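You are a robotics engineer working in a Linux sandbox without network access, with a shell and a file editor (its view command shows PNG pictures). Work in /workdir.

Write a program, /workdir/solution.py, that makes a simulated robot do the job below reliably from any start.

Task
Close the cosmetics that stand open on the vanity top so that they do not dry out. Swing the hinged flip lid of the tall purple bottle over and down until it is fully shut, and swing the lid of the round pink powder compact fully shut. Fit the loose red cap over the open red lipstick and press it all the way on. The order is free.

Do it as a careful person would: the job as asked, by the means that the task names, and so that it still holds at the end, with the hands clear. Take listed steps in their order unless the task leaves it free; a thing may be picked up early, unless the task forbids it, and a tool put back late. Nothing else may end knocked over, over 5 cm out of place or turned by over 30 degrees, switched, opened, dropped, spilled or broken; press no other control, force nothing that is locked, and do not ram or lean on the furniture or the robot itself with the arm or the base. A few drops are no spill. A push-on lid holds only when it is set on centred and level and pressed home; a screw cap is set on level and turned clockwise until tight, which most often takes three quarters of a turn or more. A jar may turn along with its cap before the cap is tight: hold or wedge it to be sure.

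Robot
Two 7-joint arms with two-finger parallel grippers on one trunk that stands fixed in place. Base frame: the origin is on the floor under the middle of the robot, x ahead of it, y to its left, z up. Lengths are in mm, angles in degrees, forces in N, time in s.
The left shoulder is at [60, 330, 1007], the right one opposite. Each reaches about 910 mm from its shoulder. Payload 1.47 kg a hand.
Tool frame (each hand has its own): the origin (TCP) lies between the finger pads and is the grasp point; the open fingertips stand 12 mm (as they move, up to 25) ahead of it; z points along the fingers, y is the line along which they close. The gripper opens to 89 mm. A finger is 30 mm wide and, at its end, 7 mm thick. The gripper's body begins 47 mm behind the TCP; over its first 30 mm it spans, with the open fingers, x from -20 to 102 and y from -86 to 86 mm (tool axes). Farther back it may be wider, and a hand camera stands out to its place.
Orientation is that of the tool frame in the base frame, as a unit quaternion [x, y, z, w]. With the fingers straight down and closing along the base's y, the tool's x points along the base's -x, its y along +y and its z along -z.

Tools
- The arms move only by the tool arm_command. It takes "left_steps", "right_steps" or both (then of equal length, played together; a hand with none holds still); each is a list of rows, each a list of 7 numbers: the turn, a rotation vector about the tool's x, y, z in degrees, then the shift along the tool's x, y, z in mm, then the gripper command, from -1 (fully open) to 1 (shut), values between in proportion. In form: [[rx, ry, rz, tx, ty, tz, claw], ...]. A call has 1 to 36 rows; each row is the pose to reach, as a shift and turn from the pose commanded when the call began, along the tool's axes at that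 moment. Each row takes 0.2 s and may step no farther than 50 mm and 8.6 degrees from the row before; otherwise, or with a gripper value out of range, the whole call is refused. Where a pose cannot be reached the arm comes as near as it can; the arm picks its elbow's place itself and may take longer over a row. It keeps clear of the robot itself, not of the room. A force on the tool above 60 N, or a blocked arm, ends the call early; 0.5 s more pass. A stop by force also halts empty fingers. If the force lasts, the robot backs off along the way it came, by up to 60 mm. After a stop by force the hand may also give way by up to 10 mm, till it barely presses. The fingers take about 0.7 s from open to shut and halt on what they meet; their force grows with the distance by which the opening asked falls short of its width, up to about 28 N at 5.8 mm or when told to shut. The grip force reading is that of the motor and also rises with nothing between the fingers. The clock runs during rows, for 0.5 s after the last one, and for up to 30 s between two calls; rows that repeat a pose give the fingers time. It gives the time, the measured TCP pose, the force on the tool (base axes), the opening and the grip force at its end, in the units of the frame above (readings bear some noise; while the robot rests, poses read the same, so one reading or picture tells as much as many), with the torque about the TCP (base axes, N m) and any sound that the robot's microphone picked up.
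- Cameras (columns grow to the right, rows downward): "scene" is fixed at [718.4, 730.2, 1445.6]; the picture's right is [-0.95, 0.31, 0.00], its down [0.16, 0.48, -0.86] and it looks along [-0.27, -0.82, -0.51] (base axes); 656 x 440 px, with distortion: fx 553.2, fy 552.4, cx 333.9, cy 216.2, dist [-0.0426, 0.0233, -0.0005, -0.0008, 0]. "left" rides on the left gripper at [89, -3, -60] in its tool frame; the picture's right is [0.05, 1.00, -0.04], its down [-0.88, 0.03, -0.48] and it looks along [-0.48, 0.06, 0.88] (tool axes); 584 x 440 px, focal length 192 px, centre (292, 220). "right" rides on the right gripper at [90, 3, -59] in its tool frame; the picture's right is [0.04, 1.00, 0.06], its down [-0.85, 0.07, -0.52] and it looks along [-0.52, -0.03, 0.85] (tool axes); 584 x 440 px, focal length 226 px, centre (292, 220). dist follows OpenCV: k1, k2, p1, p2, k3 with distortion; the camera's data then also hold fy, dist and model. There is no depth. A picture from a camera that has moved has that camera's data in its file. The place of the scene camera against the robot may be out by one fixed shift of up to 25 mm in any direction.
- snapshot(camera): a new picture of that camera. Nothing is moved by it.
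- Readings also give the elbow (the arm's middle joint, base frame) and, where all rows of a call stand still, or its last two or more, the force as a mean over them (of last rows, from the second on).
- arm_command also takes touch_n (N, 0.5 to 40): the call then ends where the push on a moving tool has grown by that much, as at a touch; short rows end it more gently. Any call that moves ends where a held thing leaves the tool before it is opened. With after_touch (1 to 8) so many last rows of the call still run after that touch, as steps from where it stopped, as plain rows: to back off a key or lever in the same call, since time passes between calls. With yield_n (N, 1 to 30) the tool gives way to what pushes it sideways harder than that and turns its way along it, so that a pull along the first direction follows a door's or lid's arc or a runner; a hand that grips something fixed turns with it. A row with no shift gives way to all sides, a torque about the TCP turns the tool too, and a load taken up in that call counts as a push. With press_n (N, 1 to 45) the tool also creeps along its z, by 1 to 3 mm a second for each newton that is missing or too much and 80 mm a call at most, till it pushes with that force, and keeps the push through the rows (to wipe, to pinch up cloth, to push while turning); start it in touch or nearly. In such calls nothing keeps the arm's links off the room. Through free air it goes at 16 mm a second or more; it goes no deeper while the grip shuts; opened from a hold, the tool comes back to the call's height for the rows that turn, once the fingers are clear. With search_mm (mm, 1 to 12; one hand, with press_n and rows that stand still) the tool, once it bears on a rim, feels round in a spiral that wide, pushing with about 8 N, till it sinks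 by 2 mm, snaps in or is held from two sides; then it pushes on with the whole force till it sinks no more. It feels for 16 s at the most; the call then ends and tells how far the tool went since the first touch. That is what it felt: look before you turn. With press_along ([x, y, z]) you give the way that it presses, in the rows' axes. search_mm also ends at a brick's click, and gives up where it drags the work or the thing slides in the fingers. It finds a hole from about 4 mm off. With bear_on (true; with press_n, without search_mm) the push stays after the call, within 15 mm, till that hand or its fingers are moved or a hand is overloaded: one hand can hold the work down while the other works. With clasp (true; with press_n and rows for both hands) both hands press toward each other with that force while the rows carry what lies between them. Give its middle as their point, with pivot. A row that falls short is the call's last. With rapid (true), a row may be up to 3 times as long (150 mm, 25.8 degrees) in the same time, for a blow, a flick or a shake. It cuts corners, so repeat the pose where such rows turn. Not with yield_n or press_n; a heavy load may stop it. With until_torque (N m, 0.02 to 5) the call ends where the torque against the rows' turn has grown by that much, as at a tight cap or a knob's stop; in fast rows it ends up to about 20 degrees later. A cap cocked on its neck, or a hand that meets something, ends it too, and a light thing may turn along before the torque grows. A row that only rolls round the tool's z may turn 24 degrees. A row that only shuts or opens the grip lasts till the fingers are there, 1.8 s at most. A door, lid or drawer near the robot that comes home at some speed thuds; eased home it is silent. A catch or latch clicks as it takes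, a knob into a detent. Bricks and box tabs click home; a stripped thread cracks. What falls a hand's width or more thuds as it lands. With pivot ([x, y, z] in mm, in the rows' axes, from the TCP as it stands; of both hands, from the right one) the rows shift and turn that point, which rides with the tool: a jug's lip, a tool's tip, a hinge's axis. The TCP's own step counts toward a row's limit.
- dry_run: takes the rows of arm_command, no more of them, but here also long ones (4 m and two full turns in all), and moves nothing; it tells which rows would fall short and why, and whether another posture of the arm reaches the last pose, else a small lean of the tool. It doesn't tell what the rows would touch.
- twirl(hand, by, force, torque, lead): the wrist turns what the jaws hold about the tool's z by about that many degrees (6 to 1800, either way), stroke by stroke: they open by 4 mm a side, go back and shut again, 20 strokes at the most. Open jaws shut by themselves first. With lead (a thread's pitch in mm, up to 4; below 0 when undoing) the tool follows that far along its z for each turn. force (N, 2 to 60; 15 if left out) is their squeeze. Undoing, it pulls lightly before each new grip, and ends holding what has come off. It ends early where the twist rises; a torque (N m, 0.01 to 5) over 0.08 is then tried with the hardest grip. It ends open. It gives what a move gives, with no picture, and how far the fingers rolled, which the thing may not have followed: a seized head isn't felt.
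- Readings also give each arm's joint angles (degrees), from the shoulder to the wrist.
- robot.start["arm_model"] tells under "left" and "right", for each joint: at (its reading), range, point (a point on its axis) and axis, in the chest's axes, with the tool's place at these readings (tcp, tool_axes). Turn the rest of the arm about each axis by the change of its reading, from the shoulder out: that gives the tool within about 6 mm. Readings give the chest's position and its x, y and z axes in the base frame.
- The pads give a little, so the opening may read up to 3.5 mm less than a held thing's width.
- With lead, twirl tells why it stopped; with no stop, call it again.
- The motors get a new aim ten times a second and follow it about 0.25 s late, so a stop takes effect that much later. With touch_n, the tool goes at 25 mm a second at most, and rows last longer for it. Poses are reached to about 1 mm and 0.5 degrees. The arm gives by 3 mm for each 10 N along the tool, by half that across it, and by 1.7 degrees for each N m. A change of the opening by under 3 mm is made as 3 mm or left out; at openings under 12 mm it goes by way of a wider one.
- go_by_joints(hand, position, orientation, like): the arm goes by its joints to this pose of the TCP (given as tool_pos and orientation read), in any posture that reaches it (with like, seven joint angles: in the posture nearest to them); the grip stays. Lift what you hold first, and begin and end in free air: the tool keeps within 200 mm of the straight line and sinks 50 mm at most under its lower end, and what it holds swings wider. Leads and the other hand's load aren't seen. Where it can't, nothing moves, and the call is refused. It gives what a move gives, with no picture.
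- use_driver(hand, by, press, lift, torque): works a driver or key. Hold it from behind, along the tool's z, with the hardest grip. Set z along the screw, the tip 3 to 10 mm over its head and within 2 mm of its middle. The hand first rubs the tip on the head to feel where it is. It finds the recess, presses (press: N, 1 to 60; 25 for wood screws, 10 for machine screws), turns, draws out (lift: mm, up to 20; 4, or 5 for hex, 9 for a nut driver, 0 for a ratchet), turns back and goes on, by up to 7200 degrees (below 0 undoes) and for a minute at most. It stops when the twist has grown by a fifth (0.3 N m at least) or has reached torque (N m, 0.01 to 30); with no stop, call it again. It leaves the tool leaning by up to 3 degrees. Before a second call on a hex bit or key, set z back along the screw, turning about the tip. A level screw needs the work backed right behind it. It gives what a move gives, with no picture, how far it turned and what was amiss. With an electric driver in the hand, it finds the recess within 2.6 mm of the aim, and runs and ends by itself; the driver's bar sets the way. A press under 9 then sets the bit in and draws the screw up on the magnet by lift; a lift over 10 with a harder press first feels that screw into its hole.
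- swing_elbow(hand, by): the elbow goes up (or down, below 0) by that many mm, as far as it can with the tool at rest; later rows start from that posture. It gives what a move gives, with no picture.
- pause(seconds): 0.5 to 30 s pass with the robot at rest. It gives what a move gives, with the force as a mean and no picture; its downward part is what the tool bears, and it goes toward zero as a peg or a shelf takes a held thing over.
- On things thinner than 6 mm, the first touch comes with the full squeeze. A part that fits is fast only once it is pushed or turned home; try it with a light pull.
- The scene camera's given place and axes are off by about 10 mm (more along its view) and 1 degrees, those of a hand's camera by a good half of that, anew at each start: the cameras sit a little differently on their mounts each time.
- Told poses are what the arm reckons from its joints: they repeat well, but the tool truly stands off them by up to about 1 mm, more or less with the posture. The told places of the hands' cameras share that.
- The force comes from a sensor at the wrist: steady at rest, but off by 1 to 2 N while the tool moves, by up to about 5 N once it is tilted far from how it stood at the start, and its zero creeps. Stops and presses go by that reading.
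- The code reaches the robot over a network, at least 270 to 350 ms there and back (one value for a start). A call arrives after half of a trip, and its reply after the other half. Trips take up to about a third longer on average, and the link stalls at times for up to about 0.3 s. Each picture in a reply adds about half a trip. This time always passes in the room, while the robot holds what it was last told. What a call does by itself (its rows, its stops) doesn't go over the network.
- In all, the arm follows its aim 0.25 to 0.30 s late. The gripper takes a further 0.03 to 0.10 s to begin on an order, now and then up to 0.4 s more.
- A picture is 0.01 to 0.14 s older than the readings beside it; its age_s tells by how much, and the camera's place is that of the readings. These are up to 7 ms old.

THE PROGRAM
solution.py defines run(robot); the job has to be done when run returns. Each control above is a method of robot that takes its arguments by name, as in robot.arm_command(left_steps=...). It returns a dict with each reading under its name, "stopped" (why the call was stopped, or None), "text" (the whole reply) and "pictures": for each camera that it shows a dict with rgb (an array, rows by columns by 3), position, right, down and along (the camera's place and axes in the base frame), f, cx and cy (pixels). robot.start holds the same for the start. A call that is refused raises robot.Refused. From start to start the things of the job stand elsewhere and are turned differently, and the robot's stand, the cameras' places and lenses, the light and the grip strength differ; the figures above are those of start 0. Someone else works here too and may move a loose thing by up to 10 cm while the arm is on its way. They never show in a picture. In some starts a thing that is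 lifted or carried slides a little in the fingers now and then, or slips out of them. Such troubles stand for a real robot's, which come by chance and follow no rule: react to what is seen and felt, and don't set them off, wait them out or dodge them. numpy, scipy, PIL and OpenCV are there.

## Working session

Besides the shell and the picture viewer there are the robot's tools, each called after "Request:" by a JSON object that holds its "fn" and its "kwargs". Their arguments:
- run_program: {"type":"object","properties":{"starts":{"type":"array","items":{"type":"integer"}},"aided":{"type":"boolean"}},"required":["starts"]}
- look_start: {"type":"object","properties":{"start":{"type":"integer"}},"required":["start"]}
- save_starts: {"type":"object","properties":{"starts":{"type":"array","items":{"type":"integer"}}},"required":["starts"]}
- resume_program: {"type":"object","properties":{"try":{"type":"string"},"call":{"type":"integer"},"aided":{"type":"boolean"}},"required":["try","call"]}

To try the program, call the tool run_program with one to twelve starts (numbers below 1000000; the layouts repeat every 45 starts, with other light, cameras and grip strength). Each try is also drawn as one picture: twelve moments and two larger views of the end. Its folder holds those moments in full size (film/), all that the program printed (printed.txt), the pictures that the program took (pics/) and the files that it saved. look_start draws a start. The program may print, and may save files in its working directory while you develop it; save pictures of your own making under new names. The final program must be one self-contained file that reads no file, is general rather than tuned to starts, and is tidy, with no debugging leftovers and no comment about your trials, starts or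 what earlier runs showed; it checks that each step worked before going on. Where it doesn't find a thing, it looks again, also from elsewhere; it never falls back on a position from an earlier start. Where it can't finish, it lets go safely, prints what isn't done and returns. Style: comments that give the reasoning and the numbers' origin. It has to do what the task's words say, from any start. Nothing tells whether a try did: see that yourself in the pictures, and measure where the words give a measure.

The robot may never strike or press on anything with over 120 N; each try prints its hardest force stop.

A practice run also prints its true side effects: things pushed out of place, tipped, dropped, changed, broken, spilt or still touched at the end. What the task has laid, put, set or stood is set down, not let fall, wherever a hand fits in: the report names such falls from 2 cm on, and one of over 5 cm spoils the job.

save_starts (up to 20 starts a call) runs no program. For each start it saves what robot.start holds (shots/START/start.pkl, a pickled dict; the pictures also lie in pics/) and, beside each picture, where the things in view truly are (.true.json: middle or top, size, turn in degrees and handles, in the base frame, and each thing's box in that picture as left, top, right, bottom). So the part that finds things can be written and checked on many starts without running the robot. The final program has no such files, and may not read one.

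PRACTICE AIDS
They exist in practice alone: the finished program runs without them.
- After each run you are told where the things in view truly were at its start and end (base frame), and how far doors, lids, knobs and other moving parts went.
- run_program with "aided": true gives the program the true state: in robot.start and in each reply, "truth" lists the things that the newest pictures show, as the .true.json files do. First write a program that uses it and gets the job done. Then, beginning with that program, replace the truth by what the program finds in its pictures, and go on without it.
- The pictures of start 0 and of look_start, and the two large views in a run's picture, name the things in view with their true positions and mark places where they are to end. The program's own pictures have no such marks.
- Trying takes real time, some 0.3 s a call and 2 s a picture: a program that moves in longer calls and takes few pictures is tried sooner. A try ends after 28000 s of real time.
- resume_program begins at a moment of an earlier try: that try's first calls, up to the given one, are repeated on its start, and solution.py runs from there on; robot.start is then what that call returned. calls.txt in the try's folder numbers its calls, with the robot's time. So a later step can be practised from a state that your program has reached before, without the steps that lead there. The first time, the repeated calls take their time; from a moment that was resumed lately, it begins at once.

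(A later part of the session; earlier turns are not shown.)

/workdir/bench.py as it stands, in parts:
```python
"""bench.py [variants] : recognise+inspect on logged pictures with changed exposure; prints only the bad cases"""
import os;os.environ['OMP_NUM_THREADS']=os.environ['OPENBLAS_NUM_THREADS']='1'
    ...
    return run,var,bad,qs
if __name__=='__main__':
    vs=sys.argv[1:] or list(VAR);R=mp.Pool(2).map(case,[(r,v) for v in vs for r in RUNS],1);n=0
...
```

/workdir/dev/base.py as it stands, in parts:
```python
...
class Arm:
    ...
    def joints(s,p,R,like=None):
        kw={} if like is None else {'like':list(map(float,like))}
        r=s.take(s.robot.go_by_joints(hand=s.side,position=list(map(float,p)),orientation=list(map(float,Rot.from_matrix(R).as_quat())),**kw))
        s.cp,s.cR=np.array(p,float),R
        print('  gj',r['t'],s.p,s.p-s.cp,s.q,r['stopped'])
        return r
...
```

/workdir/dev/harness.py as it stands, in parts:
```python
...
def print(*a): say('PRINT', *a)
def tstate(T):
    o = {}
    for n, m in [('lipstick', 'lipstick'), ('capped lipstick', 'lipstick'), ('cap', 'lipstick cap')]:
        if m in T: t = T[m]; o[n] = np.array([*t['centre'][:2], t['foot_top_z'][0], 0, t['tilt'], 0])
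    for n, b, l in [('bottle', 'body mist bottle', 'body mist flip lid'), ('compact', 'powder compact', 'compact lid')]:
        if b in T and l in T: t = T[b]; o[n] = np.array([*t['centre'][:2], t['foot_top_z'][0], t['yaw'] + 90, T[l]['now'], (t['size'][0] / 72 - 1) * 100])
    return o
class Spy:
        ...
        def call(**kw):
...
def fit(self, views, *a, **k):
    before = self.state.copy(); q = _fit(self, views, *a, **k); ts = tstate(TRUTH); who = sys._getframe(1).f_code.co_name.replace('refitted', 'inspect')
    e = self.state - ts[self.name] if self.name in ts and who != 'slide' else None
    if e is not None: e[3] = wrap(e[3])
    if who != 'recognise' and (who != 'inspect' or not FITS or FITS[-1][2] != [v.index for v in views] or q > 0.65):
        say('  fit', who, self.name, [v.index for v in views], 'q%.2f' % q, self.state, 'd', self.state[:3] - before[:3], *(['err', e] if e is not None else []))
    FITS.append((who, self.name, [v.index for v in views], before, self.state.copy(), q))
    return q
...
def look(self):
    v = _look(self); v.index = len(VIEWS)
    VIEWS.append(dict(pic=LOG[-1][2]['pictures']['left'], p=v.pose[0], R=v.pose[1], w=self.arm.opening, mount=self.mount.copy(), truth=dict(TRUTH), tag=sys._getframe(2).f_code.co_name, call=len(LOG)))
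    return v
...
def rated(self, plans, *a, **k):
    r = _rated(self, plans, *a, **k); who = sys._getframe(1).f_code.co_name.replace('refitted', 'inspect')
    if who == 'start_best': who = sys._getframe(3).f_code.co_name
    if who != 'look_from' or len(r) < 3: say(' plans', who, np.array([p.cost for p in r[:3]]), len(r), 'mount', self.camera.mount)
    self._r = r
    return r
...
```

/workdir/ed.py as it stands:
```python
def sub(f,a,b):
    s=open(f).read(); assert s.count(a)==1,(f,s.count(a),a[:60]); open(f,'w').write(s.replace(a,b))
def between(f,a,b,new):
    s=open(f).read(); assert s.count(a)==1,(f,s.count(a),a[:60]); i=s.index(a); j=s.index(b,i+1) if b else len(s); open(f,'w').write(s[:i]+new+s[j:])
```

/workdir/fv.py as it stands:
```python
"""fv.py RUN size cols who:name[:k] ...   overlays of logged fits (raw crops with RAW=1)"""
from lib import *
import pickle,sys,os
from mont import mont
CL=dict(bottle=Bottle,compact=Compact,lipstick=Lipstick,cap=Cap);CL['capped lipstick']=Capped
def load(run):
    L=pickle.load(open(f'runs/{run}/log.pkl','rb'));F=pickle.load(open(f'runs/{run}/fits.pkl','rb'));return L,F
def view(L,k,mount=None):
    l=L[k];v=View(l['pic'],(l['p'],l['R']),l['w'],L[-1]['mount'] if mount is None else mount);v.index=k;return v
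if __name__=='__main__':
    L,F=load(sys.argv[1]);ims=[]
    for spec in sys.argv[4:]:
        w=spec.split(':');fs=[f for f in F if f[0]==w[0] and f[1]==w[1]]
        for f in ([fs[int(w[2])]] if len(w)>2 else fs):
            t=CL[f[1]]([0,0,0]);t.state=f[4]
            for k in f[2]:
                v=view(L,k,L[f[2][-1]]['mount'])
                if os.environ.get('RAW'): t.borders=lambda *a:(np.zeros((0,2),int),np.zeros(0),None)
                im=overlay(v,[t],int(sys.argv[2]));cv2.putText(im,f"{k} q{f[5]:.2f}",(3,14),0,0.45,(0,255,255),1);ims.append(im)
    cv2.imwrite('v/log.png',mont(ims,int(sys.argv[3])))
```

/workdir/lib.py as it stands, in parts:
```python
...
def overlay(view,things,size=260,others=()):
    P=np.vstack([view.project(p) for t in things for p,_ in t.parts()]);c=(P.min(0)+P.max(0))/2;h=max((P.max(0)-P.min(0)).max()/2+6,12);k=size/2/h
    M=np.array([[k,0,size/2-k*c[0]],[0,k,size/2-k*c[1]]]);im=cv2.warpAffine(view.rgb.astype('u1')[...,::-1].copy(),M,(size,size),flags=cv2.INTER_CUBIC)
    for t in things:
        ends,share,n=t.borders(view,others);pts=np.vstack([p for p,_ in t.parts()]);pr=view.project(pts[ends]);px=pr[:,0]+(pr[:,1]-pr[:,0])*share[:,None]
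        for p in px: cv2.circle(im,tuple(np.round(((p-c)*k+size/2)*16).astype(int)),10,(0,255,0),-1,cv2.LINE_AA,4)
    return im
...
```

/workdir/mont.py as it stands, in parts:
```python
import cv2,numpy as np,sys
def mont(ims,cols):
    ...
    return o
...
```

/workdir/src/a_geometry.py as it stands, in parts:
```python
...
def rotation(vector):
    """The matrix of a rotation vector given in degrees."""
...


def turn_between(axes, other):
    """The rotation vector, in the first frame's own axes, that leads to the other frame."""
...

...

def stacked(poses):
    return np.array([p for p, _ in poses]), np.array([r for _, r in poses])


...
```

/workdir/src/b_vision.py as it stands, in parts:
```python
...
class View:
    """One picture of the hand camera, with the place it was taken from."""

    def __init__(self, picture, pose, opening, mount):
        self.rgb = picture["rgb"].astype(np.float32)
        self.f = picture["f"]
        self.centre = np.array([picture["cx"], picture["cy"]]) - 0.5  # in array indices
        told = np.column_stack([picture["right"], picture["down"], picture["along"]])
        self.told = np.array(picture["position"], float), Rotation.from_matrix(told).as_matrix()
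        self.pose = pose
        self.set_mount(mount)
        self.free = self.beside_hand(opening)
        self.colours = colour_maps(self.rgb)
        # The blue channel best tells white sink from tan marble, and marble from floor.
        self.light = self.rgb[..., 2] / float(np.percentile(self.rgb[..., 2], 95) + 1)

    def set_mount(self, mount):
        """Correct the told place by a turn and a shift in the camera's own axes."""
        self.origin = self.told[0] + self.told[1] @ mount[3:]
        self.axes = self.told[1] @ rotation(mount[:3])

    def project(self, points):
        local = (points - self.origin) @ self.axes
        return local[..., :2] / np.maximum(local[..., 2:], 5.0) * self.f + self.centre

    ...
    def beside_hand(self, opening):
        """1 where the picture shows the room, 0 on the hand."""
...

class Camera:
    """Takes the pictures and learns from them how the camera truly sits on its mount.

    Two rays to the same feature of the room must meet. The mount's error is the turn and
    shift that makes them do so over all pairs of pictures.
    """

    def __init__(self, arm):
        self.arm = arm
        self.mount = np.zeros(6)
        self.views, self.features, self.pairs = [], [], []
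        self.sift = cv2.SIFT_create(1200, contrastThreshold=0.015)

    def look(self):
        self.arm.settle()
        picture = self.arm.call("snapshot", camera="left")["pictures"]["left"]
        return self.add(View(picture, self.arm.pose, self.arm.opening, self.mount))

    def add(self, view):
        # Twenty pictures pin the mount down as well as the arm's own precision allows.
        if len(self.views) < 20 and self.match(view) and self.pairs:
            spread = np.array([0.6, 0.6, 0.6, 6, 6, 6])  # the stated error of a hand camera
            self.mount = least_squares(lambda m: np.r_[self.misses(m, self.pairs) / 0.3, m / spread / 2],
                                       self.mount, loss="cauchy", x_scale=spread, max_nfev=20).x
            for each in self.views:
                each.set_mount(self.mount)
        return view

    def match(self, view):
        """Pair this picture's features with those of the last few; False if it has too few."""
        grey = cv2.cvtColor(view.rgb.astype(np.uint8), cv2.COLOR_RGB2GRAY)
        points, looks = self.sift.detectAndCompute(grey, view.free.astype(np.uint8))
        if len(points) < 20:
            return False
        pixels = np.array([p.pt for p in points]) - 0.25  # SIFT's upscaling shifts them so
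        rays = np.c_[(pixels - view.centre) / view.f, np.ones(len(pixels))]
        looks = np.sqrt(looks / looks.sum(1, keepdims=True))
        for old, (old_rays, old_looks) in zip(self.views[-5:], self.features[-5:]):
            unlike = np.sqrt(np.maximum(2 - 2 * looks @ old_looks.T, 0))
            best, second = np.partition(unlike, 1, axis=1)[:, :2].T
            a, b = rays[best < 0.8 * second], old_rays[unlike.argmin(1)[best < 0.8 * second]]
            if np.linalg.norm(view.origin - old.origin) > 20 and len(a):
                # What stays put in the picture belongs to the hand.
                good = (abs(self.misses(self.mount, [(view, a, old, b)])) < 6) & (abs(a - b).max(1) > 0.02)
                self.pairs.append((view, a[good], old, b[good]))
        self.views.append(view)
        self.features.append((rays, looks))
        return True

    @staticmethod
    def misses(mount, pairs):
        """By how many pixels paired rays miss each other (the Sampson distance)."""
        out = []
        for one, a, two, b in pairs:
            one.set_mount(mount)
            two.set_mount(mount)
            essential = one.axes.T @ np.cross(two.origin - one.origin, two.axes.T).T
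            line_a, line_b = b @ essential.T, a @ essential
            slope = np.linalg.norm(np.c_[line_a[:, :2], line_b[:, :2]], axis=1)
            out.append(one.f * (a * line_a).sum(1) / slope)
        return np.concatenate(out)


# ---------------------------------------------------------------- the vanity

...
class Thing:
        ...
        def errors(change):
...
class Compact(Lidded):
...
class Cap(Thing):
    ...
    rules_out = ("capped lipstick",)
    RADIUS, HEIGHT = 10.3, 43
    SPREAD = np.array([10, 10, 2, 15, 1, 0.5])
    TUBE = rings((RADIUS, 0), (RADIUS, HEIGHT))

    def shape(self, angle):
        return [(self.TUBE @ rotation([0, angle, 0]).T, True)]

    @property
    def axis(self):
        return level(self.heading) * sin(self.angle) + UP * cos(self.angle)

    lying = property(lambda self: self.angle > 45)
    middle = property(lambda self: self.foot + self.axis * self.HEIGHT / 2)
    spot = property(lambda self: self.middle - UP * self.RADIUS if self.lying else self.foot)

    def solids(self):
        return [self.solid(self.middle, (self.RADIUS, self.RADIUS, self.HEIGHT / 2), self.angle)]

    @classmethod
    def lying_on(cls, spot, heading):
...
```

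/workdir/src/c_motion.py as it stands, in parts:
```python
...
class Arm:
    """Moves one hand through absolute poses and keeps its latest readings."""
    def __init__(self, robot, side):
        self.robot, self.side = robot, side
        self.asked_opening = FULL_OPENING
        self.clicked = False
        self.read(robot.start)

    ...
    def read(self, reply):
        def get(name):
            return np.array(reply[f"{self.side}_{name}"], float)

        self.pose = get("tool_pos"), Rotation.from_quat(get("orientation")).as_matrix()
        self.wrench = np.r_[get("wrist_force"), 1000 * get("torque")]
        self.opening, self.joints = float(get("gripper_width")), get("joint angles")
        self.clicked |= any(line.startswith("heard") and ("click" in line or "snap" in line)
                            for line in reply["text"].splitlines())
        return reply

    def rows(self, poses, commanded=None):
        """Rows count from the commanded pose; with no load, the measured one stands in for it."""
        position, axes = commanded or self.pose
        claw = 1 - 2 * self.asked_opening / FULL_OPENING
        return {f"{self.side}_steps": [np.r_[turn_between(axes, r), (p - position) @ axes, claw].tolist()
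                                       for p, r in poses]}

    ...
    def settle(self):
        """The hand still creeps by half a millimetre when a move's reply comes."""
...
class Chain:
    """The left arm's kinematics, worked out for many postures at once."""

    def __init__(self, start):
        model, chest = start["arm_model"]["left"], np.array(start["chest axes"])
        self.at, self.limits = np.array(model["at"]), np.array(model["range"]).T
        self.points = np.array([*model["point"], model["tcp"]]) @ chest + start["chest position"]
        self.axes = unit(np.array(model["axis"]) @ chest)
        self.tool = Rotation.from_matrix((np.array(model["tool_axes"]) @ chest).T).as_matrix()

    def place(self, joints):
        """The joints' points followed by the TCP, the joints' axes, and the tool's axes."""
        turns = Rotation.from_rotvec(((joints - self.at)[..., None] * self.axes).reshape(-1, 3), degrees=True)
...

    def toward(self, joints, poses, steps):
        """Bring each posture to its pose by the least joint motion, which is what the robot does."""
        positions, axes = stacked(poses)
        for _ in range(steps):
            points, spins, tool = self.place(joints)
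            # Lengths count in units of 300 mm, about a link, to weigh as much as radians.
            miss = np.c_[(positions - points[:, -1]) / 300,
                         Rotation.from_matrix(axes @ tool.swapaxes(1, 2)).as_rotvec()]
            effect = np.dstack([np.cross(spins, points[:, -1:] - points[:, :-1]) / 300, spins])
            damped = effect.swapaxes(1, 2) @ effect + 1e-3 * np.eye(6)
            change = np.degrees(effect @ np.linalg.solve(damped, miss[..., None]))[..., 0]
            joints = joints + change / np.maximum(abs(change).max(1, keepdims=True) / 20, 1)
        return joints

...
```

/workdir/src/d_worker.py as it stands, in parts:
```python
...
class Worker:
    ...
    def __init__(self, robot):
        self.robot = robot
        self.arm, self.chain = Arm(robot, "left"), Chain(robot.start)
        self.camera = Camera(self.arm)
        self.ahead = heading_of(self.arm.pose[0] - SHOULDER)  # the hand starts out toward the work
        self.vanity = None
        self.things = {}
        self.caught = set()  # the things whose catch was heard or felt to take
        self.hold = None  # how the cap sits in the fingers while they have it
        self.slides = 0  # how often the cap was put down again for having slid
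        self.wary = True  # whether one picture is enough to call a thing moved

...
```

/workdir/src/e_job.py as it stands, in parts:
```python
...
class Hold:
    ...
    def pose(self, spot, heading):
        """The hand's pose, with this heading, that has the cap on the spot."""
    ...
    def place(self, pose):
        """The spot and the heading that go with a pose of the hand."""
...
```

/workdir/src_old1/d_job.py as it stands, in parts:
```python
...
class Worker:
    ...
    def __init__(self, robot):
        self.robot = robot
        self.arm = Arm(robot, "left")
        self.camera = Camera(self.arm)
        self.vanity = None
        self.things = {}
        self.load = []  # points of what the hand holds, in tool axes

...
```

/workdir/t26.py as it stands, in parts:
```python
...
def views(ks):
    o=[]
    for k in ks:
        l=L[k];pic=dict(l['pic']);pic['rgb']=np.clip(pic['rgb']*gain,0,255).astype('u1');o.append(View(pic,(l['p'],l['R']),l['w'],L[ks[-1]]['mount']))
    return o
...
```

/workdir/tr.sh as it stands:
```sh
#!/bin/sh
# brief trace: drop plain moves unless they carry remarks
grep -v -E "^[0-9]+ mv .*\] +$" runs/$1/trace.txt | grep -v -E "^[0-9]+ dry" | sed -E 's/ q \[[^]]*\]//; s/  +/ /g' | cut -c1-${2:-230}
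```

```bash
cd /workdir && python3 - <<'EOF'
from fv import *
L,F=load('017_start15')
f=[f for f in F if f[0]=='refitted' and f[1]=='compact'][0]
t=Compact([0,0,0]);t.state=f[4]
ims=[overlay(view(L,k),[t],330) for k in f[2]]+[cv2.resize(L[k]['pic']['rgb'][...,::-1],(330,330)) for k in (3,5,7)]
cv2.imwrite('v/a.png',mont(ims,3))
for k in range(0,22,2): print(k,L[k]['mount'].round(2).tolist())
EOF
```

```text
0 [0.0, 0.0, 0.0, 0.0, 0.0, 0.0]
2 [-0.0, -0.78, 0.2, -1.39, -5.03, -5.34]
4 [-0.17, -0.91, 0.13, 2.0, -10.33, -1.73]
6 [-0.13, -0.88, 0.14, 2.32, -11.0, -0.73]
8 [0.1, -0.84, 0.26, 1.6, -7.42, -2.7]
10 [0.17, -0.74, 0.22, 1.54, -6.76, -3.52]
12 [0.2, -0.78, 0.2, 2.25, -6.48, -3.7]
14 [0.16, -0.78, 0.3, 2.13, -7.19, -1.47]
16 [0.36, -0.85, 0.15, 3.1, -5.4, -3.38]
18 [0.37, -0.86, 0.2, 3.66, -5.26, -2.06]
20 [0.36, -0.87, 0.23, 3.77, -5.67, -1.5]
```

View /workdir/v/a.png

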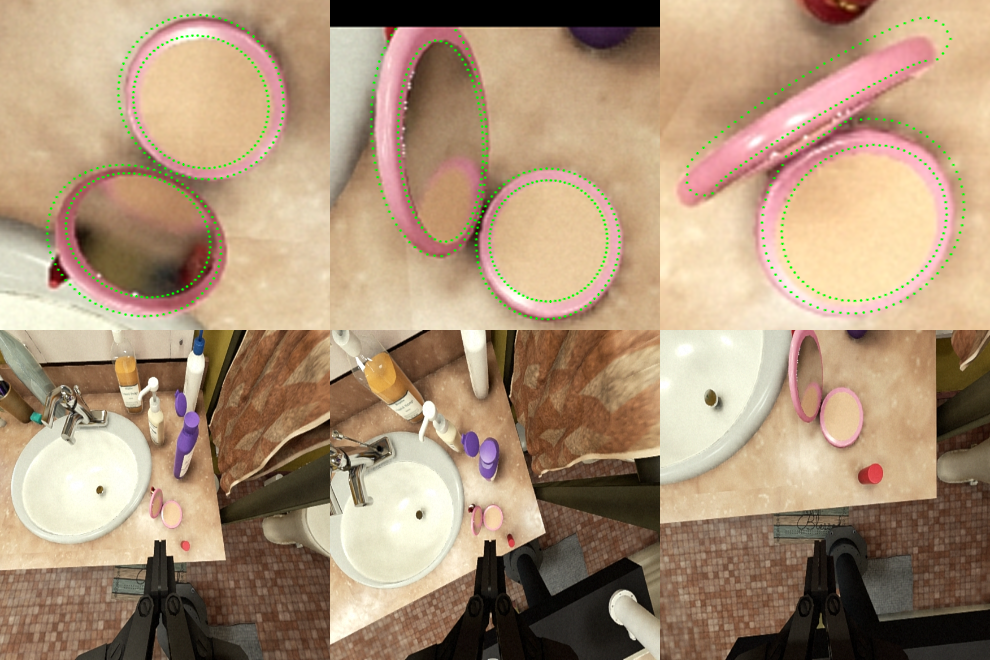

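```bash
cd /workdir && cat > t29.py <<'EOF'
from fv import *
import glob
for run in sys.argv[1:]:
    L,F=load(run)
    cam=Camera(None)
    for k in range(min(len(L),30)):
        v=view(L,k);cam.mount=L[-1]['mount'];cam.match(v)
    spread=np.array([0.6,0.6,0.6,6,6,6])
    m=least_squares(lambda m: np.r_[cam.misses(m, cam.pairs) / 0.3, m / spread / 2],cam.mount, loss="cauchy", x_scale=spread).x
    e=cam.misses(m,cam.pairs)
    def ext(p):
        def u(a):
            xy=(a[:,:2]+p[8:10]/200)*(1+p[6]/100);xy=xy*(1+p[7]/100*(xy**2).sum(1,keepdims=True));return np.c_[xy,a[:,2]]
        return cam.misses(p[:6],[(o,u(a),t,u(b)) for o,a,t,b in cam.pairs])
    p=least_squares(lambda p:np.r_[ext(p)/.3,p[:6]/spread/2],np.r_[m,0,0,0,0],loss='cauchy').x
    pic=L[0]['pic']
    print(run,'f',pic['f'],pic['cx'],pic['cy'],[k for k in pic if k not in ('rgb','f','cx','cy','position','right','down','along')],'n',len(e),'med %.2f'%np.median(abs(e)),'m',m.round(2).tolist(),'at8',(L[8]['mount']-m).round(1).tolist(),'\n    ext med %.2f'%np.median(abs(ext(p))),p.round(2).tolist())
EOF
python3 t29.py 017_start15 017_start8 017_start26 017_start20 017_start1 017_start4 017_start10 017_start14
```

```text
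017_start15 f 186.6 292.0 220.0 ['age_s'] n 5591 med 0.40 m [0.19, -0.83, 0.4, 3.87, -6.71, -0.37] at8 [-0.1, -0.0, -0.1, -2.3, -0.7, -2.3] 
    ext med 0.40 [0.58, -0.88, 0.4, 3.69, -7.03, 2.07, 0.75, 0.17, 0.28, 1.94]
017_start8 f 228.4 292.0 220.0 ['age_s'] n 2911 med 0.19 m [0.18, -0.49, 0.08, 0.89, -2.08, 1.94] at8 [-0.0, -0.0, -0.0, 0.0, -0.1, -0.1] 
    ext med 0.18 [0.19, -0.46, 0.07, 0.93, -2.08, 2.08, 0.05, -0.02, -0.18, 0.06]
017_start26 f 199.4 292.0 220.0 ['age_s'] n 5102 med 0.19 m [-0.08, -0.24, -0.07, 0.77, -3.54, 3.35] at8 [-0.1, 0.0, -0.0, -0.9, -0.4, 0.6] 
    ext med 0.19 [-0.04, -0.17, -0.08, 0.78, -3.73, 3.43, -0.03, -0.03, -0.31, 0.3]
017_start20 f 190.8 292.0 220.0 ['age_s'] n 10230 med 0.11 m [-0.1, 0.19, 0.05, -3.48, 2.3, -1.85] at8 [-0.0, 0.0, 0.0, 0.0, -0.1, -0.9] 
    ext med 0.11 [-0.11, 0.19, 0.05, -3.49, 2.47, -1.07, 0.09, 0.02, 0.02, -0.08]
017_start1 f 232.8 292.0 220.0 ['age_s'] n 6368 med 0.14 m [-0.11, 0.04, -0.7, 2.83, -7.53, -2.06] at8 [-0.0, 0.0, 0.0, -0.2, 0.0, 0.3] 
    ext med 0.14 [-0.14, 0.06, -0.7, 2.85, -7.47, -2.41, -0.06, -0.04, -0.11, -0.13]
017_start4 f 204.7 292.0 220.0 ['age_s'] n 4684 med 0.16 m [-0.08, -0.05, -0.32, 4.62, 1.66, -3.44] at8 [0.0, 0.0, 0.0, -0.5, 0.4, -0.4] 
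    ext med 0.16 [-0.06, -0.04, -0.32, 4.68, 1.58, -3.22, 0.03, 0.03, -0.09, 0.13]
017_start10 f 210.1 292.0 220.0 ['age_s'] n 9149 med 0.14 m [-0.82, -0.27, -0.42, -1.1, -3.92, 8.06] at8 [0.0, -0.0, 0.1, 0.6, 0.1, 1.4] 
    ext med 0.14 [-0.87, -0.27, -0.41, -1.08, -3.65, 7.64, -0.11, -0.02, 0.03, -0.35]
017_start14 f 220.3 292.0 220.0 ['age_s'] n 6995 med 0.12 m [0.12, 0.03, -0.3, 0.71, 0.32, -8.34] at8 [0.0, 0.0, 0.0, -0.3, 0.5, -1.0] 
    ext med 0.12 [0.11, 0.04, -0.3, 0.7, 0.35, -8.54, -0.06, -0.01, -0.01, -0.07]
```

```bash
cd /workdir && cat > t30.py <<'EOF'
from fv import *
run=sys.argv[1]
L,F=load(run)
cam=Camera(None)
for k in range(len(L)):
    v=view(L,k);cam.mount=L[-1]['mount'];cam.match(v)
spread=np.array([0.6,0.6,0.6,6,6,6])
m=least_squares(lambda m: np.r_[cam.misses(m, cam.pairs) / 0.3, m / spread / 2],cam.mount, loss="cauchy", x_scale=spread).x
for v in cam.views:
    ps=[p for p in cam.pairs if p[0] is v and len(p[1])>10]
    lens=(v.told[0]-v.pose[0])@v.pose[1]; rot=turn_between(cam.views[0].pose[1].T@cam.views[0].told[1],v.pose[1].T@v.told[1])
    print(v.index,L[v.index]['tag'][:7],L[v.index]['pic']['age_s'],lens.round(1).tolist(),rot.round(1).tolist(),' '.join(f"{p[2].index}:{np.median(e):+.1f}/{np.median(abs(e-np.median(e))):.2f}" for p in ps for e in [cam.misses(m,[p])]))
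EOF
python3 t30.py 017_start15
```

```text
0 run 0.02 [94.6, 2.0, -60.1] [0.0, 0.0, 0.0] 
1 run 0.016 [94.3, 1.9, -60.1] [0.1, -0.1, 0.0] 0:-0.3/0.41
2 run 0.03 [94.3, 1.5, -60.0] [0.1, 0.1, 0.0] 0:-0.1/0.21 1:-0.2/0.46
3 look_fr 0.027 [94.2, 1.8, -60.0] [0.0, 0.0, 0.1] 0:-0.5/0.27 1:-0.6/0.25 2:-0.4/0.18
4 look_fr 0.02 [94.4, 1.7, -60.0] [0.1, -0.1, -0.0] 0:-0.3/0.53 1:-0.3/0.22 2:-0.6/0.71 3:-0.8/0.42
5 look_fr 0.031 [94.1, 2.0, -60.2] [0.0, 0.0, 0.0] 0:-0.0/0.51 1:-0.2/0.42 2:+0.1/0.35 3:-0.4/0.70 4:-0.2/0.79
6 look_fr 0.016 [94.2, 2.1, -60.2] [0.1, -0.0, 0.2] 2:+0.3/0.58 4:-0.7/0.21 5:+0.1/0.23
7 look_fr 0.044 [94.3, 1.4, -60.0] [-0.0, 0.1, 0.0] 2:+0.0/0.16 3:+0.2/0.27 4:-1.1/0.43 5:-0.4/0.23 6:+0.1/0.20
8 look_fr 0.028 [94.2, 1.8, -59.9] [-0.1, -0.0, 0.1] 4:-0.6/0.28 6:-0.4/0.13 7:-0.6/0.19
9 confirm 0.045 [94.2, 1.8, -59.9] [0.0, -0.0, 0.1] 4:-0.3/0.23 7:-1.3/0.54 8:+0.0/0.28
10 confirm 0.021 [94.2, 1.4, -60.2] [0.1, 0.0, -0.0] 5:-0.1/0.14 6:-0.1/0.22 7:-1.2/0.37 8:-0.3/0.11 9:-0.3/0.21
11 look_fr 0.039 [94.6, 1.6, -60.3] [0.0, 0.0, -0.0] 7:+0.1/0.22 10:+0.0/0.39
12 look_fr 0.031 [94.4, 1.7, -59.9] [0.0, -0.0, -0.1] 7:-1.2/0.43 8:-0.6/0.30 9:-0.3/0.20 10:-0.1/0.30 11:-1.0/1.20
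13 look_fr 0.031 [94.5, 1.6, -60.0] [-0.0, 0.0, -0.0] 10:-0.3/0.34 11:-1.1/0.92 12:-0.6/0.61
14 look_fr 0.03 [94.0, 1.8, -60.3] [0.1, 0.0, 0.1] 10:-0.2/0.21 12:-0.5/0.27 13:+0.0/0.25
15 look_fr 0.032 [94.3, 1.5, -60.2] [0.0, 0.1, -0.0] 10:-1.3/0.27 11:+0.2/0.23 12:-1.2/0.51 13:-0.2/0.20 14:+0.0/0.18
16 look_fr 0.024 [94.5, 1.8, -59.9] [-0.1, -0.0, 0.1] 12:-0.8/0.33 14:-0.4/0.18 15:-0.6/0.12
17 confirm 0.03 [94.4, 1.9, -59.7] [0.1, -0.0, 0.1] 12:-0.3/0.31 13:-0.2/0.42 14:-0.1/0.14 15:-1.5/0.42 16:-0.3/0.20
18 look_fr 0.013 [94.2, 1.8, -60.4] [0.0, 0.1, 0.0] 13:-0.3/0.62 14:+0.1/0.16 15:-0.4/0.15
19 look_fr 0.028 [94.4, 1.8, -60.0] [-0.1, -0.0, -0.0] 15:+0.1/0.20 17:-1.1/0.52 18:-0.9/0.30
20 look_fr 0.013 [94.4, 1.9, -60.0] [0.1, -0.0, 0.1] 15:-1.6/0.42 16:-0.9/0.57 17:+0.0/0.35 18:-0.4/0.72 19:-1.1/0.68
21 confirm 0.041 [94.4, 1.6, -60.3] [0.1, 0.0, 0.1] 17:-0.0/0.63 18:-0.4/0.29 19:-1.5/0.45 20:-0.1/0.48
22 look_fr 0.023 [94.4, 1.9, -59.9] [-0.0, -0.0, 0.1] 17:-1.7/0.34 18:-0.4/0.36 19:+0.0/0.14 20:-1.6/0.40
23 look_fr 0.026 [94.5, 2.0, -59.9] [-0.1, 0.0, 0.1] 19:-0.2/0.19 20:-0.2/0.66
24 look_fr 0.034 [94.2, 1.9, -59.8] [-0.1, 0.0, 0.1] 20:+0.1/0.22 22:+2.2/1.00 23:-0.2/0.14
25 look_fr 0.045 [94.4, 2.0, -59.9] [-0.1, -0.0, 0.1] 20:-0.4/0.16 22:+0.1/0.12 24:-0.1/0.20
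26 confirm 0.042 [94.3, 1.8, -60.1] [0.0, 0.1, 0.1] 22:-0.5/0.28 23:-0.6/0.35 24:+0.4/0.33 25:+0.2/0.18
27 grip 0.016 [93.9, 1.5, -60.3] [0.1, 0.1, 0.0] 22:-0.3/0.21 23:-0.3/0.18 24:+0.2/0.40 25:+0.2/0.15 26:-0.1/0.13
28 confirm 0.017 [94.2, 1.7, -60.0] [-0.0, 0.0, 0.1] 23:-0.1/0.19 24:+0.1/0.17 26:-0.2/0.25 27:-1.0/0.50
29 look_fr 0.035 [94.5, 2.0, -59.9] [-0.0, 0.0, 0.0] 25:+0.1/0.24 26:-0.2/0.21
30 look_fr 0.038 [94.4, 1.8, -60.1] [0.0, 0.0, 0.1] 25:-0.1/0.20 26:-0.8/0.32 27:-1.1/0.35 28:-0.9/0.22 29:-0.9/1.23
31 look_fr 0.012 [94.2, 1.6, -60.2] [0.1, 0.0, 0.1] 26:-0.5/0.14 27:-0.5/0.21 28:-0.8/0.32 29:-0.8/0.69 30:-0.5/0.51
```

```bash
cd /workdir && cat > t31.py <<'EOF'
from fv import *
import re
S=pickle.load(open('shots/15/start.pkl','rb'));ch=Chain(S)
for run in sys.argv[1:]:
    L,F=load(run);Q={}
    for l in open(f'runs/{run}/trace.txt'):
        m=re.match(r'(\d+) mv .* q \[([^\]]*)\]',l)
        if m:Q[int(m[1])]=np.array(eval(m[2]),float)
    cam=Camera(None)
    for k in range(len(L)):
        v=view(L,k);cam.mount=L[-1]['mount'];cam.match(v);v.q=Q[max(c for c in Q if c<=L[k]['call'])];v.told0=v.told
        pts,sp,_=ch.place(v.q[None]);v.pts,v.sp=pts[0,:7],sp[0]
    spread=np.array([0.6,0.6,0.6,6,6,6])
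    def fitm(n,fn,name):
        def res(p):
            for v in cam.views: v.told=fn(v,p[6:])
            return cam.misses(p[:6],cam.pairs)
        p=least_squares(lambda p:np.r_[res(p)/.3,p[:6]/spread/2,p[6:]],np.r_[cam.mount,np.zeros(n)],loss='cauchy',max_nfev=30).x
        print(run,name,'med %.2f'%np.median(abs(res(p))),p.round(2).tolist())
    fitm(0,lambda v,p:v.told0,'plain')
    fitm(3,lambda v,p:(v.told0[0],rotation(p)@v.told0[1]),'world')
    fitm(5,lambda v,p:(v.told0[0]+np.radians(p)@np.cross(v.sp,v.told0[0]-v.pts)[1:6],rotation(p@v.sp[1:6])@v.told0[1]),'joints')
EOF
python3 t31.py 017_start15 017_start26 017_start8
```

```text
017_start15 plain med 0.42 [0.19, -0.84, 0.4, 3.9, -6.76, -0.4]
017_start15 world med 0.40 [0.27, -0.89, 0.48, 4.17, -5.95, 2.2, 0.06, 0.57, 0.37]
017_start15 joints med 0.14 [0.14, -0.83, 0.51, 3.97, -4.59, -1.7, 0.22, 0.03, -0.23, 0.21, 0.33]
017_start26 plain med 0.19 [-0.07, -0.24, -0.06, 0.72, -3.38, 3.33]
017_start26 world med 0.18 [-0.08, -0.25, 0.0, 0.93, -3.88, 3.4, -0.11, 0.09, 0.13]
017_start26 joints med 0.13 [-0.07, -0.23, -0.06, 0.7, -3.85, 3.27, -0.01, -0.02, -0.09, 0.1, 0.06]
017_start8 plain med 0.19 [0.18, -0.49, 0.08, 0.89, -2.08, 1.94]
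017_start8 world med 0.18 [0.19, -0.48, 0.05, 0.89, -2.07, 2.21, -0.04, 0.13, -0.02]
017_start8 joints med 0.19 [0.18, -0.49, 0.08, 0.86, -2.04, 1.99, -0.01, -0.01, -0.01, 0.0, 0.03]
```

```bash
cd /workdir && cp -r src src_bak_017 && python3 - <<'EOF'
from ed import *
sub('src/a_geometry.py','''def stacked(poses):''','''def twisted(pose, twist):
    """A twist is a small turn about the origin followed by a shift."""
    turn = rotation(twist[:3])
    return turn @ pose[0] + twist[3:], turn @ pose[1]


def stacked(poses):''')
f='src/b_vision.py'
sub(f,'''    def __init__(self, picture, pose, opening, mount):''','''    def __init__(self, picture, arm, errors):''')
sub(f,'''        self.pose = pose
        self.set_mount(mount)
        self.free = self.beside_hand(opening)
''','''        self.pose, self.twists = arm.pose, arm.twists
        self.correct(errors)
        self.free = self.beside_hand(arm.opening)
''')
between(f,'    def set_mount(self, mount):','    def project(','''    def correct(self, errors):
        """Correct the told place by a turn and a shift on the mount, and for the joints' offsets."""
        mounted = self.told[0] + self.told[1] @ errors[3:6], self.told[1] @ rotation(errors[:3])
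        self.origin, self.axes = twisted(mounted, errors[6:] @ self.twists)

''')
between(f,'class Camera:','    def match(self, view):','''class Camera:
    """Takes the pictures, and learns from them how the camera truly sits on its mount and by
    how much the joints' readings are off.

    Two rays to the same feature of the room must meet. The errors are those that make them
    do so over all pairs of pictures.
    """
    # The stated errors of a hand camera; 0.15 degrees at a joint make the tool's stated 1 mm.
    SPREAD = np.r_[[0.6] * 3, [6] * 3, [0.15] * 5]

    def __init__(self, arm):
        self.arm = arm
        self.errors = np.zeros(len(self.SPREAD))
        self.views, self.features, self.pairs = [], [], []
        self.sift = cv2.SIFT_create(1200, contrastThreshold=0.015)

    def look(self):
        self.arm.settle()
        view = View(self.arm.call("snapshot", camera="left")["pictures"]["left"], self.arm, self.errors)
        # Twenty pictures pin the errors down as well as the readings' precision allows.
        if len(self.views) < 20 and self.match(view) and self.pairs:
            self.errors = least_squares(self.misfit, self.errors, loss="cauchy", x_scale=self.SPREAD, max_nfev=20).x
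            self.misfit(self.errors)
            self.arm.offsets = self.errors[6:]
        return view

    def misfit(self, errors):
        """Put all pictures right by these errors; gives what is then left, in units of its spread."""
        for view in self.views:
            view.correct(errors)
        return np.concatenate([self.misses(*pair) / 0.3 for pair in self.pairs] + [errors / self.SPREAD / 2])

''')
sub(f,'self.misses(self.mount, [(view, a, old, b)])','self.misses(view, a, old, b)')
between(f,'    def misses(mount, pairs):','# ---------------------------------------------------------------- the vanity','''    def misses(one, rays, other, other_rays):
        """By how many pixels the paired rays of two pictures miss each other (the Sampson distance)."""
        essential = one.axes.T @ np.cross(other.origin - one.origin, other.axes.T).T
        lines, other_lines = other_rays @ essential.T, rays @ essential
        return one.f * (rays * lines).sum(1) / np.linalg.norm(np.c_[lines[:, :2], other_lines[:, :2]], axis=1)


''')
f='src/c_motion.py'
sub(f,'''        self.robot, self.side = robot, side
''','''        self.robot, self.side, self.chain = robot, side, Chain(robot.start, side)
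        # An offset of the first joint turns all the world alike, one of the last is part of the camera's mount.
        self.offsets = np.zeros(5)
''')
sub(f,'''        self.pose = get("tool_pos"), Rotation''','''        self.told = get("tool_pos"), Rotation''')
sub(f,'''        self.clicked |= any(''','''        self.twists = self.chain.twists(self.joints)[1:6]
        self.clicked |= any(''')
sub(f,'''    def rows(self, poses, commanded=None):''','''    @property
    def pose(self):
        return twisted(self.told, self.offsets @ self.twists)

    def rows(self, poses, commanded=None):''')
sub(f,'''    """The left arm's kinematics, worked out for many postures at once."""

    def __init__(self, start):
        model, chest = start["arm_model"]["left"], np''','''    """An arm's kinematics, worked out for many postures at once."""

    def __init__(self, start, side):
        model, chest = start["arm_model"][side], np''')
sub(f,'''    def toward(self, joints, poses, steps):''','''    def twists(self, joints):
        """How the hand moves for one degree of each joint."""
        points, spins, _ = self.place(joints[None])
        return np.c_[spins[0], np.radians(np.cross(points[0, :7], spins[0]))]

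    def toward(self, joints, poses, steps):''')
sub('src/d_worker.py','''        self.arm, self.chain = Arm(robot, "left"), Chain(robot.start)
        self.camera = Camera(self.arm)
''','''        self.arm = Arm(robot, "left")
        self.chain, self.camera = self.arm.chain, Camera(self.arm)
''')
sub('dev/harness.py','mount=self.mount.copy(),','mount=self.errors.copy(), q=self.arm.joints.copy(),')
sub('dev/harness.py',", 'mount', self.camera.mount)",", 'joints', self.camera.errors[6:].round(2).tolist())")
between('fv.py','def load(run):',"if __name__",'''import re,types
CH=Chain(pickle.load(open('/workdir/shots/15/start.pkl','rb')),'left')
def load(run):
    L=pickle.load(open(f'runs/{run}/log.pkl','rb'));F=pickle.load(open(f'runs/{run}/fits.pkl','rb'));Q={}
    for l in open(f'runs/{run}/trace.txt'):
        m=re.match(r'(\\d+) mv .* q \\[([^\\]]*)\\]',l)
        if m:Q[int(m[1])]=np.array(eval(m[2]),float)
    for l in L:
        l.setdefault('q',Q[max(c for c in Q if c<=l['call'])]);l['mount']=np.r_[l['mount'],np.zeros(11)][:11]
    return L,[(f[0].replace('refitted','inspect'),*f[1:]) for f in F]
def fake(l): return types.SimpleNamespace(pose=(l['p'],l['R']),opening=l['w'],twists=CH.twists(l['q'])[1:6],settle=lambda:0,call=lambda *a,**k:{'pictures':{'left':l['pic']}})
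def view(L,k,mount=None):
    l=L[k];v=View(l['pic'],fake(l),L[-1]['mount'] if mount is None else mount);v.index=k;return v
''')
for f in ('bench.py','t25.py','t26.py'): sub(f,"View(pic,(l['p'],l['R']),l['w'],","View(pic,fake(l),")
EOF
cat > t32.py <<'EOF'
"""replay calibration with joint offsets; compare fits"""
from bench import *
import time
def one(run):
    L,F=load(run);cam=Camera(None);V=[];o=[];seen=set();t0=time.process_time();mine={}
    for k,l in enumerate(L):
        cam.arm=fake(l);V.append(cam.look())
        if k in (5,8,19): o.append(f'@{k} {cam.errors[6:].round(2).tolist()}')
        for f in F:
            if f[2][-1]==k and f[0]=='inspect' and f[1] not in seen:
                seen.add(f[1]);t=CL[f[1]]([0,0,0]);t.state=f[4].copy();q=t.fit([V[i] for i in f[2]],reaches=(10,6,3,2,2));ts=tstate(l['truth'])[f[1]]
                o.append(f'\n   {f[1]} q{f[5]:.2f}>{q:.2f} {(f[4]-ts)[:3]}>{(t.state-ts)[:3]}');mine[f[1]]=t
            if f[2][-1]==k and f[0]=='confirm' and f[1] in mine:
                t=mine.pop(f[1]);s=t.state.copy();t.fit([V[k]],(),[10,10,0,0,0,0],reaches=(10,5,2));o.append(f'conf {np.linalg.norm((f[4]-f[3])[:2]):.1f}>{np.linalg.norm((t.state-s)[:2]):.1f}')
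    return run+' '+' '.join(x for x in o if x[0]=='@')+' '.join(x for x in o if x[0]!='@')+' cpu %.0f'%(time.process_time()-t0)
for r in mp.Pool(2).map(one,sys.argv[1:]): print(r)
EOF
python3 t32.py 017_start15 017_start26 017_start8 017_start20 017_start10 014_start0
```

```text
017_start15 @5 [0.21, 0.06, -0.17, 0.16, 0.33] @8 [0.22, 0.06, -0.2, 0.19, 0.32] @19 [0.21, 0.05, -0.22, 0.2, 0.34]
   compact q0.65>0.84 [ 4.8 -1.6 -3.5]>[-0.7 -1.8 -0. ] conf 2.9>0.1 
   bottle q0.75>0.83 [ 1.1 -2.2  3. ]>[-1.  -2.4  1.6] conf 1.0>0.1 
   lipstick q0.79>0.93 [ 2.2 -2.  -0.7]>[ 0.1 -2.1  0.5] 
   cap q0.82>1.00 [ 1.9 -0.5  0.8]>[-0.6 -1.4  1. ] conf 0.8>0.1 conf 1.4>1.0 cpu 4
017_start26 @5 [-0.04, -0.06, -0.07, 0.07, 0.03] @8 [-0.02, -0.06, -0.08, 0.1, 0.06] @19 [-0.02, -0.03, -0.1, 0.1, 0.06]
   compact q0.79>0.86 [-0.   2.8 -0.6]>[ 0.1  1.8 -0.1] conf 1.1>0.8 
   bottle q0.83>0.82 [ 0.   0.6 -1.4]>[ 0.3  1.  -0.7] conf 0.8>0.3 
   lipstick q0.91>0.91 [-0.   1.  -1.8]>[0.6 1.2 0.1] 
   cap q1.00>1.00 [-0.3  0.  -1.7]>[0.6 0.4 0.1] conf 0.7>0.1 conf 0.4>0.4 cpu 4
017_start8 @5 [-0.06, -0.03, 0.02, 0.02, 0.02] @8 [-0.02, -0.02, -0.01, 0.0, 0.04] @19 [-0.01, -0.02, -0.0, 0.0, 0.03]
   compact q0.86>0.86 [ 0.8 -0.   0.2]>[ 0.8 -0.1  0.3] conf 0.4>0.4 
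   bottle q0.83>0.83 [ 1.1 -0.5 -0.2]>[ 0.8 -0.4  0.4] conf 0.2>0.3 
   lipstick q0.83>0.84 [ 0.8 -0.6  0.2]>[ 0.7 -0.5  0.6] 
   cap q1.00>1.00 [ 0.8 -0.2  0.3]>[ 0.6 -0.   0.6] conf 0.7>0.8 conf 0.7>0.7 cpu 4
017_start20 @5 [0.01, -0.02, 0.02, -0.04, 0.05] @8 [0.02, -0.04, 0.04, -0.05, 0.05] @19 [-0.02, -0.03, 0.03, -0.06, 0.04]
   compact q0.82>0.83 [ 0.7 -0.9  0.9]>[-0.   0.3  0. ] conf 0.3>0.0 
   bottle q0.83>0.87 [-0.2 -0.8  2.8]>[-0.3  0.2  2.3] conf 0.5>0.6 
   lipstick q0.81>0.83 [ 0.8 -0.4  1.2]>[0.4 0.6 1. ] 
   cap q1.00>1.00 [ 0.4 -0.1  0.6]>[-0.1  0.9  0.7] conf 0.6>0.1 conf 0.3>0.4 cpu 4
017_start10 @5 [-0.12, 0.09, 0.07, 0.0, -0.1] @8 [-0.11, 0.09, 0.04, 0.01, -0.09] @19 [-0.13, 0.09, 0.05, 0.02, -0.09]
   compact q0.82>0.84 [-0.6  0.7  0.2]>[-0.  -0.5  0.3] conf 0.8>0.3 
   bottle q0.82>0.83 [-0.7  0.8 -0.8]>[-0.5 -0.8  0.8] conf 1.0>0.4 
   lipstick q0.80>0.79 [-1.2  2.   0.9]>[-1.   0.3  1.1] 
   cap q1.00>1.00 [-1.3  1.2  0.8]>[-0.9 -0.4  1. ] conf 1.1>0.6 conf 0.5>0.3 cpu 4
014_start0 @5 [-0.04, 0.02, 0.04, 0.04, -0.04] @8 [0.0, 0.04, 0.05, 0.02, -0.05] @19 [-0.01, -0.0, 0.02, 0.02, -0.03]
   compact q0.89>0.89 [ 0.5  0.7 -0.5]>[ 0.6  0.5 -0.9] conf 0.5>0.6 
   bottle q0.87>0.87 [0.1 0.4 0.9]>[0.2 0.2 1.1] conf 0.2>0.2 
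   lipstick q0.86>0.87 [-0.5 -0.3  1.2]>[-0.3 -0.4  1.1] 
   cap q1.00>1.00 [-0.3 -0.2  0.7]>[-0.2 -0.4  0.5] conf 0.1>0.1 conf 0.6>0.5 cpu 4
```

```bash
cd /workdir && ./tr.sh 017_start26 170 | grep -v recognise | grep -A14 "Setback"; cat sim.py; cat simall.sh
```

```text
PRINT Setback: there is no clear way for the hand.
 chose look_from 0 4.5 h-36 t35 [ 53 33 -31 85 36 34 -29] cpu 0.0
 fit refitted lipstick [22, 23] q0.89 [ 740.2 -167.5 823.9 -10.6 -0. 0.2] d [-0. -0.4 -0.2] err [ 0.2 1.5 -2.1 -10.6 -0. 0.2]
 fit refitted cap [24, 25] q1.00 [581.6 -55.6 824.4 -0.6 -0. 0.3] d [-0.9 -0.9 -0.2] err [-0.4 0.4 -1.6 -0.6 -0. 0.3]
 plans take_cap [7.7 8.2 8.3] 7 mount [-0.1 -0.2 -0.1 0.8 -3.8 3.7]
 plans take_cap [12.3 12.7 12.8] 58 mount [-0.1 -0.2 -0.1 0.8 -3.8 3.7]
 chose take_cap 0 12.3 h-28 t70 [ 92 58 -65 130 -8 -49 56] cpu 0.1
 fit confirm cap [26] q0.92 [582.1 -55.2 824.4 -0.6 -0. 0.3] d [0.6 0.4 0. ] err [ 0.1 0.8 -1.6 -0.6 -0. 0.3]
 fit take_cap cap [24, 25, 26] q0.95 [581.7 -55.4 824.5 -0.6 -0. 0.3] d [0.1 0.2 0.2] err [-0.3 0.6 -1.5 -0.6 -0. 0.3]
161 mv 240.4 [571.2, -49.9, 904.4] h-28 t69 F [0.3, 0.6, 3.8] w 20.8 |ipstick cap [582, -56, 893, 0, -179.0]
 plans fit_cap [7.7 8.2] 2 mount [-0.1 -0.2 -0.1 0.8 -3.8 3.7]
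163 mv 242.6 [668.2, -96.6, 937.8] h-44 t70 F [0.6, 0.2, 3.6] w 20.8 |ipstick cap [676, -106, 926, 0, 164.0]
 chose fit_cap 0 7.7 h-44 t70 [ 62 59 -56 95 -36 -52 65] cpu 0.0
164 mv 243.9 [668.0, -96.8, 937.8] h-44 t70 F [0.8, -0.2, 3.8] w 20.8 |ipstick cap [676, -106, 927, 0, 164.0]
 fit confirm lipstick [28] q0.97 [ 739.7 -167.4 823.9 -10.6 -0. 0.2] d [-0.4 0.2 0. ] err [ -0.3 1.6 -2.1 -10.6 -0. 0.2]
"""offline planner check: fake robot on own kinematics, things from truth"""
import glob,pickle,sys,time,os,traceback
import solution as S
from solution import *
from builtins import print
from t2 import alltruth,frame
from t4 import toW
def layout(s):
    T=alltruth(s) if os.path.exists(f'shots/{s}') else {}
    for f in sorted(glob.glob(f'runs/*_start{s}/truth0.pkl')): T={**pickle.load(open(f,'rb')),**T}
    for f in sorted(glob.glob(f'runs/00[67]_start{s}/log.pkl')):
        for l in pickle.load(open(f,'rb')):
            t=l.get('truth') or {};T={**(t if isinstance(t,dict) else {x['name']:x for x in t}),**T}
    return T
class Fake:
    class Refused(Exception): pass
    def __init__(f,s):
        f.start=pickle.load(open(f'shots/{s}/start.pkl','rb'));f.c=Chain(f.start);f.q=np.array(f.start['left_joint angles']);f.w=89;f.n=0
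    def rep(f):
        p,_,R=f.c.place(f.q[None]);r=dict(f.start);r.update({'left_tool_pos':p[0,-1],'left_orientation':Rotation.from_matrix(R[0]).as_quat(),'left_joint angles':f.q,'left_gripper_width':f.w,'right_tool_pos':[330,-470,1290],'stopped':None,'text':'heard: click'});return r
    def arm_command(f,left_steps=None,**k):
        if left_steps:
            p,_,R=f.c.place(f.q[None]);p,R=p[0,-1],R[0];path=[(p+R@r[3:6],R@rotation(r[:3])) for r in left_steps]
            f.q=f.c.along(f.q,path+path[-1:]*2)[-1];w=(1-left_steps[-1][6])*44.5;who=sys._getframe(4).f_code.co_name
            if sys._getframe(3).f_code.co_name=='set_opening': f.w=max(w,7 if who=='swing_by_pinch' else 0 if who=='start_best' else 20.5)
        return f.rep()
    def dry_run(f,**k): return {'text':''}
    def pause(f,**k): return f.rep()
    def go_by_joints(f,like,**k): f.q=np.array(like);f.n+=1;return f.rep()
def simulate(s,change=None,verbose=False):
    T=layout(s);ts=S.tstate(T);ts.pop('capped lipstick',0)
    if len(ts)<4: return print(s,'incomplete')
    fake=Fake(s);van=Vanity(*toW(T)([-287,45,0]),np.degrees(frame(T)[1]));things={}
    for c in (Bottle,Compact,Lipstick,Cap): t=c([0,0,0]);t.state=ts[c.name];things[c.name]=t
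    if change: change(things,van)
    v0=View(fake.start['pictures']['left'],Arm(fake,'left').pose,89,np.zeros(6))
    def look(c): c.views=[v0];return v0
    Camera.look=look;Vanity.find=classmethod(lambda c,v:van);Thing.fit=lambda *a,**k:1.0;Worker.check_places=lambda *a:0;Worker.confirm=lambda *a:v0;View.hide=lambda *a:0
    def feel(a,p): a.follow([shifted(p,UP*8)]);return True
    Arm.feel_down=feel;Arm.press=lambda *a,**k:np.zeros(6)
    Hold.far_end=lambda h,v:0
    def rec(v,van,found,exp): found.update({t.name:t for t in exp} or things)
    S.recognise=rec
    S.OUT.clear();t0=time.time()
    try: S._run(fake)
    except Exception: S.say('PRINT CRASH',traceback.format_exc()[-600:] if verbose else traceback.format_exc().splitlines()[-1])
    o=[]
    for l in S.OUT:
        w=l.split()
        if verbose: print(l[:160])
        if w[0]=='chose' and w[1]!='look_from': o.append(f"{w[1][:4]} {w[3]} {[x for x in w if x[0]=='t'][-1]}")
        if w[0]=='PRINT' and w[1] not in('seat','home','slide','The') and w[1][0]!='{': o.append('!'+l[6:])
    print(s,' | '.join(o),'unw',fake.n,'%.0fs'%(time.time()-t0),flush=True)
if __name__=='__main__':
    for s in [int(a) for a in sys.argv[1:]] or range(32): simulate(s,verbose=len(sys.argv)==2)
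export OMP_NUM_THREADS=1 OPENBLAS_NUM_THREADS=1; cd /workdir; (python3 sim.py $(seq 0 2 31) > /tmp/a.txt 2>&1 & python3 sim.py $(seq 1 2 31) > /tmp/b.txt 2>&1; wait); cat /tmp/a.txt /tmp/b.txt | grep -v incomplete | sort -n | cut -c1-220 | head -40
```

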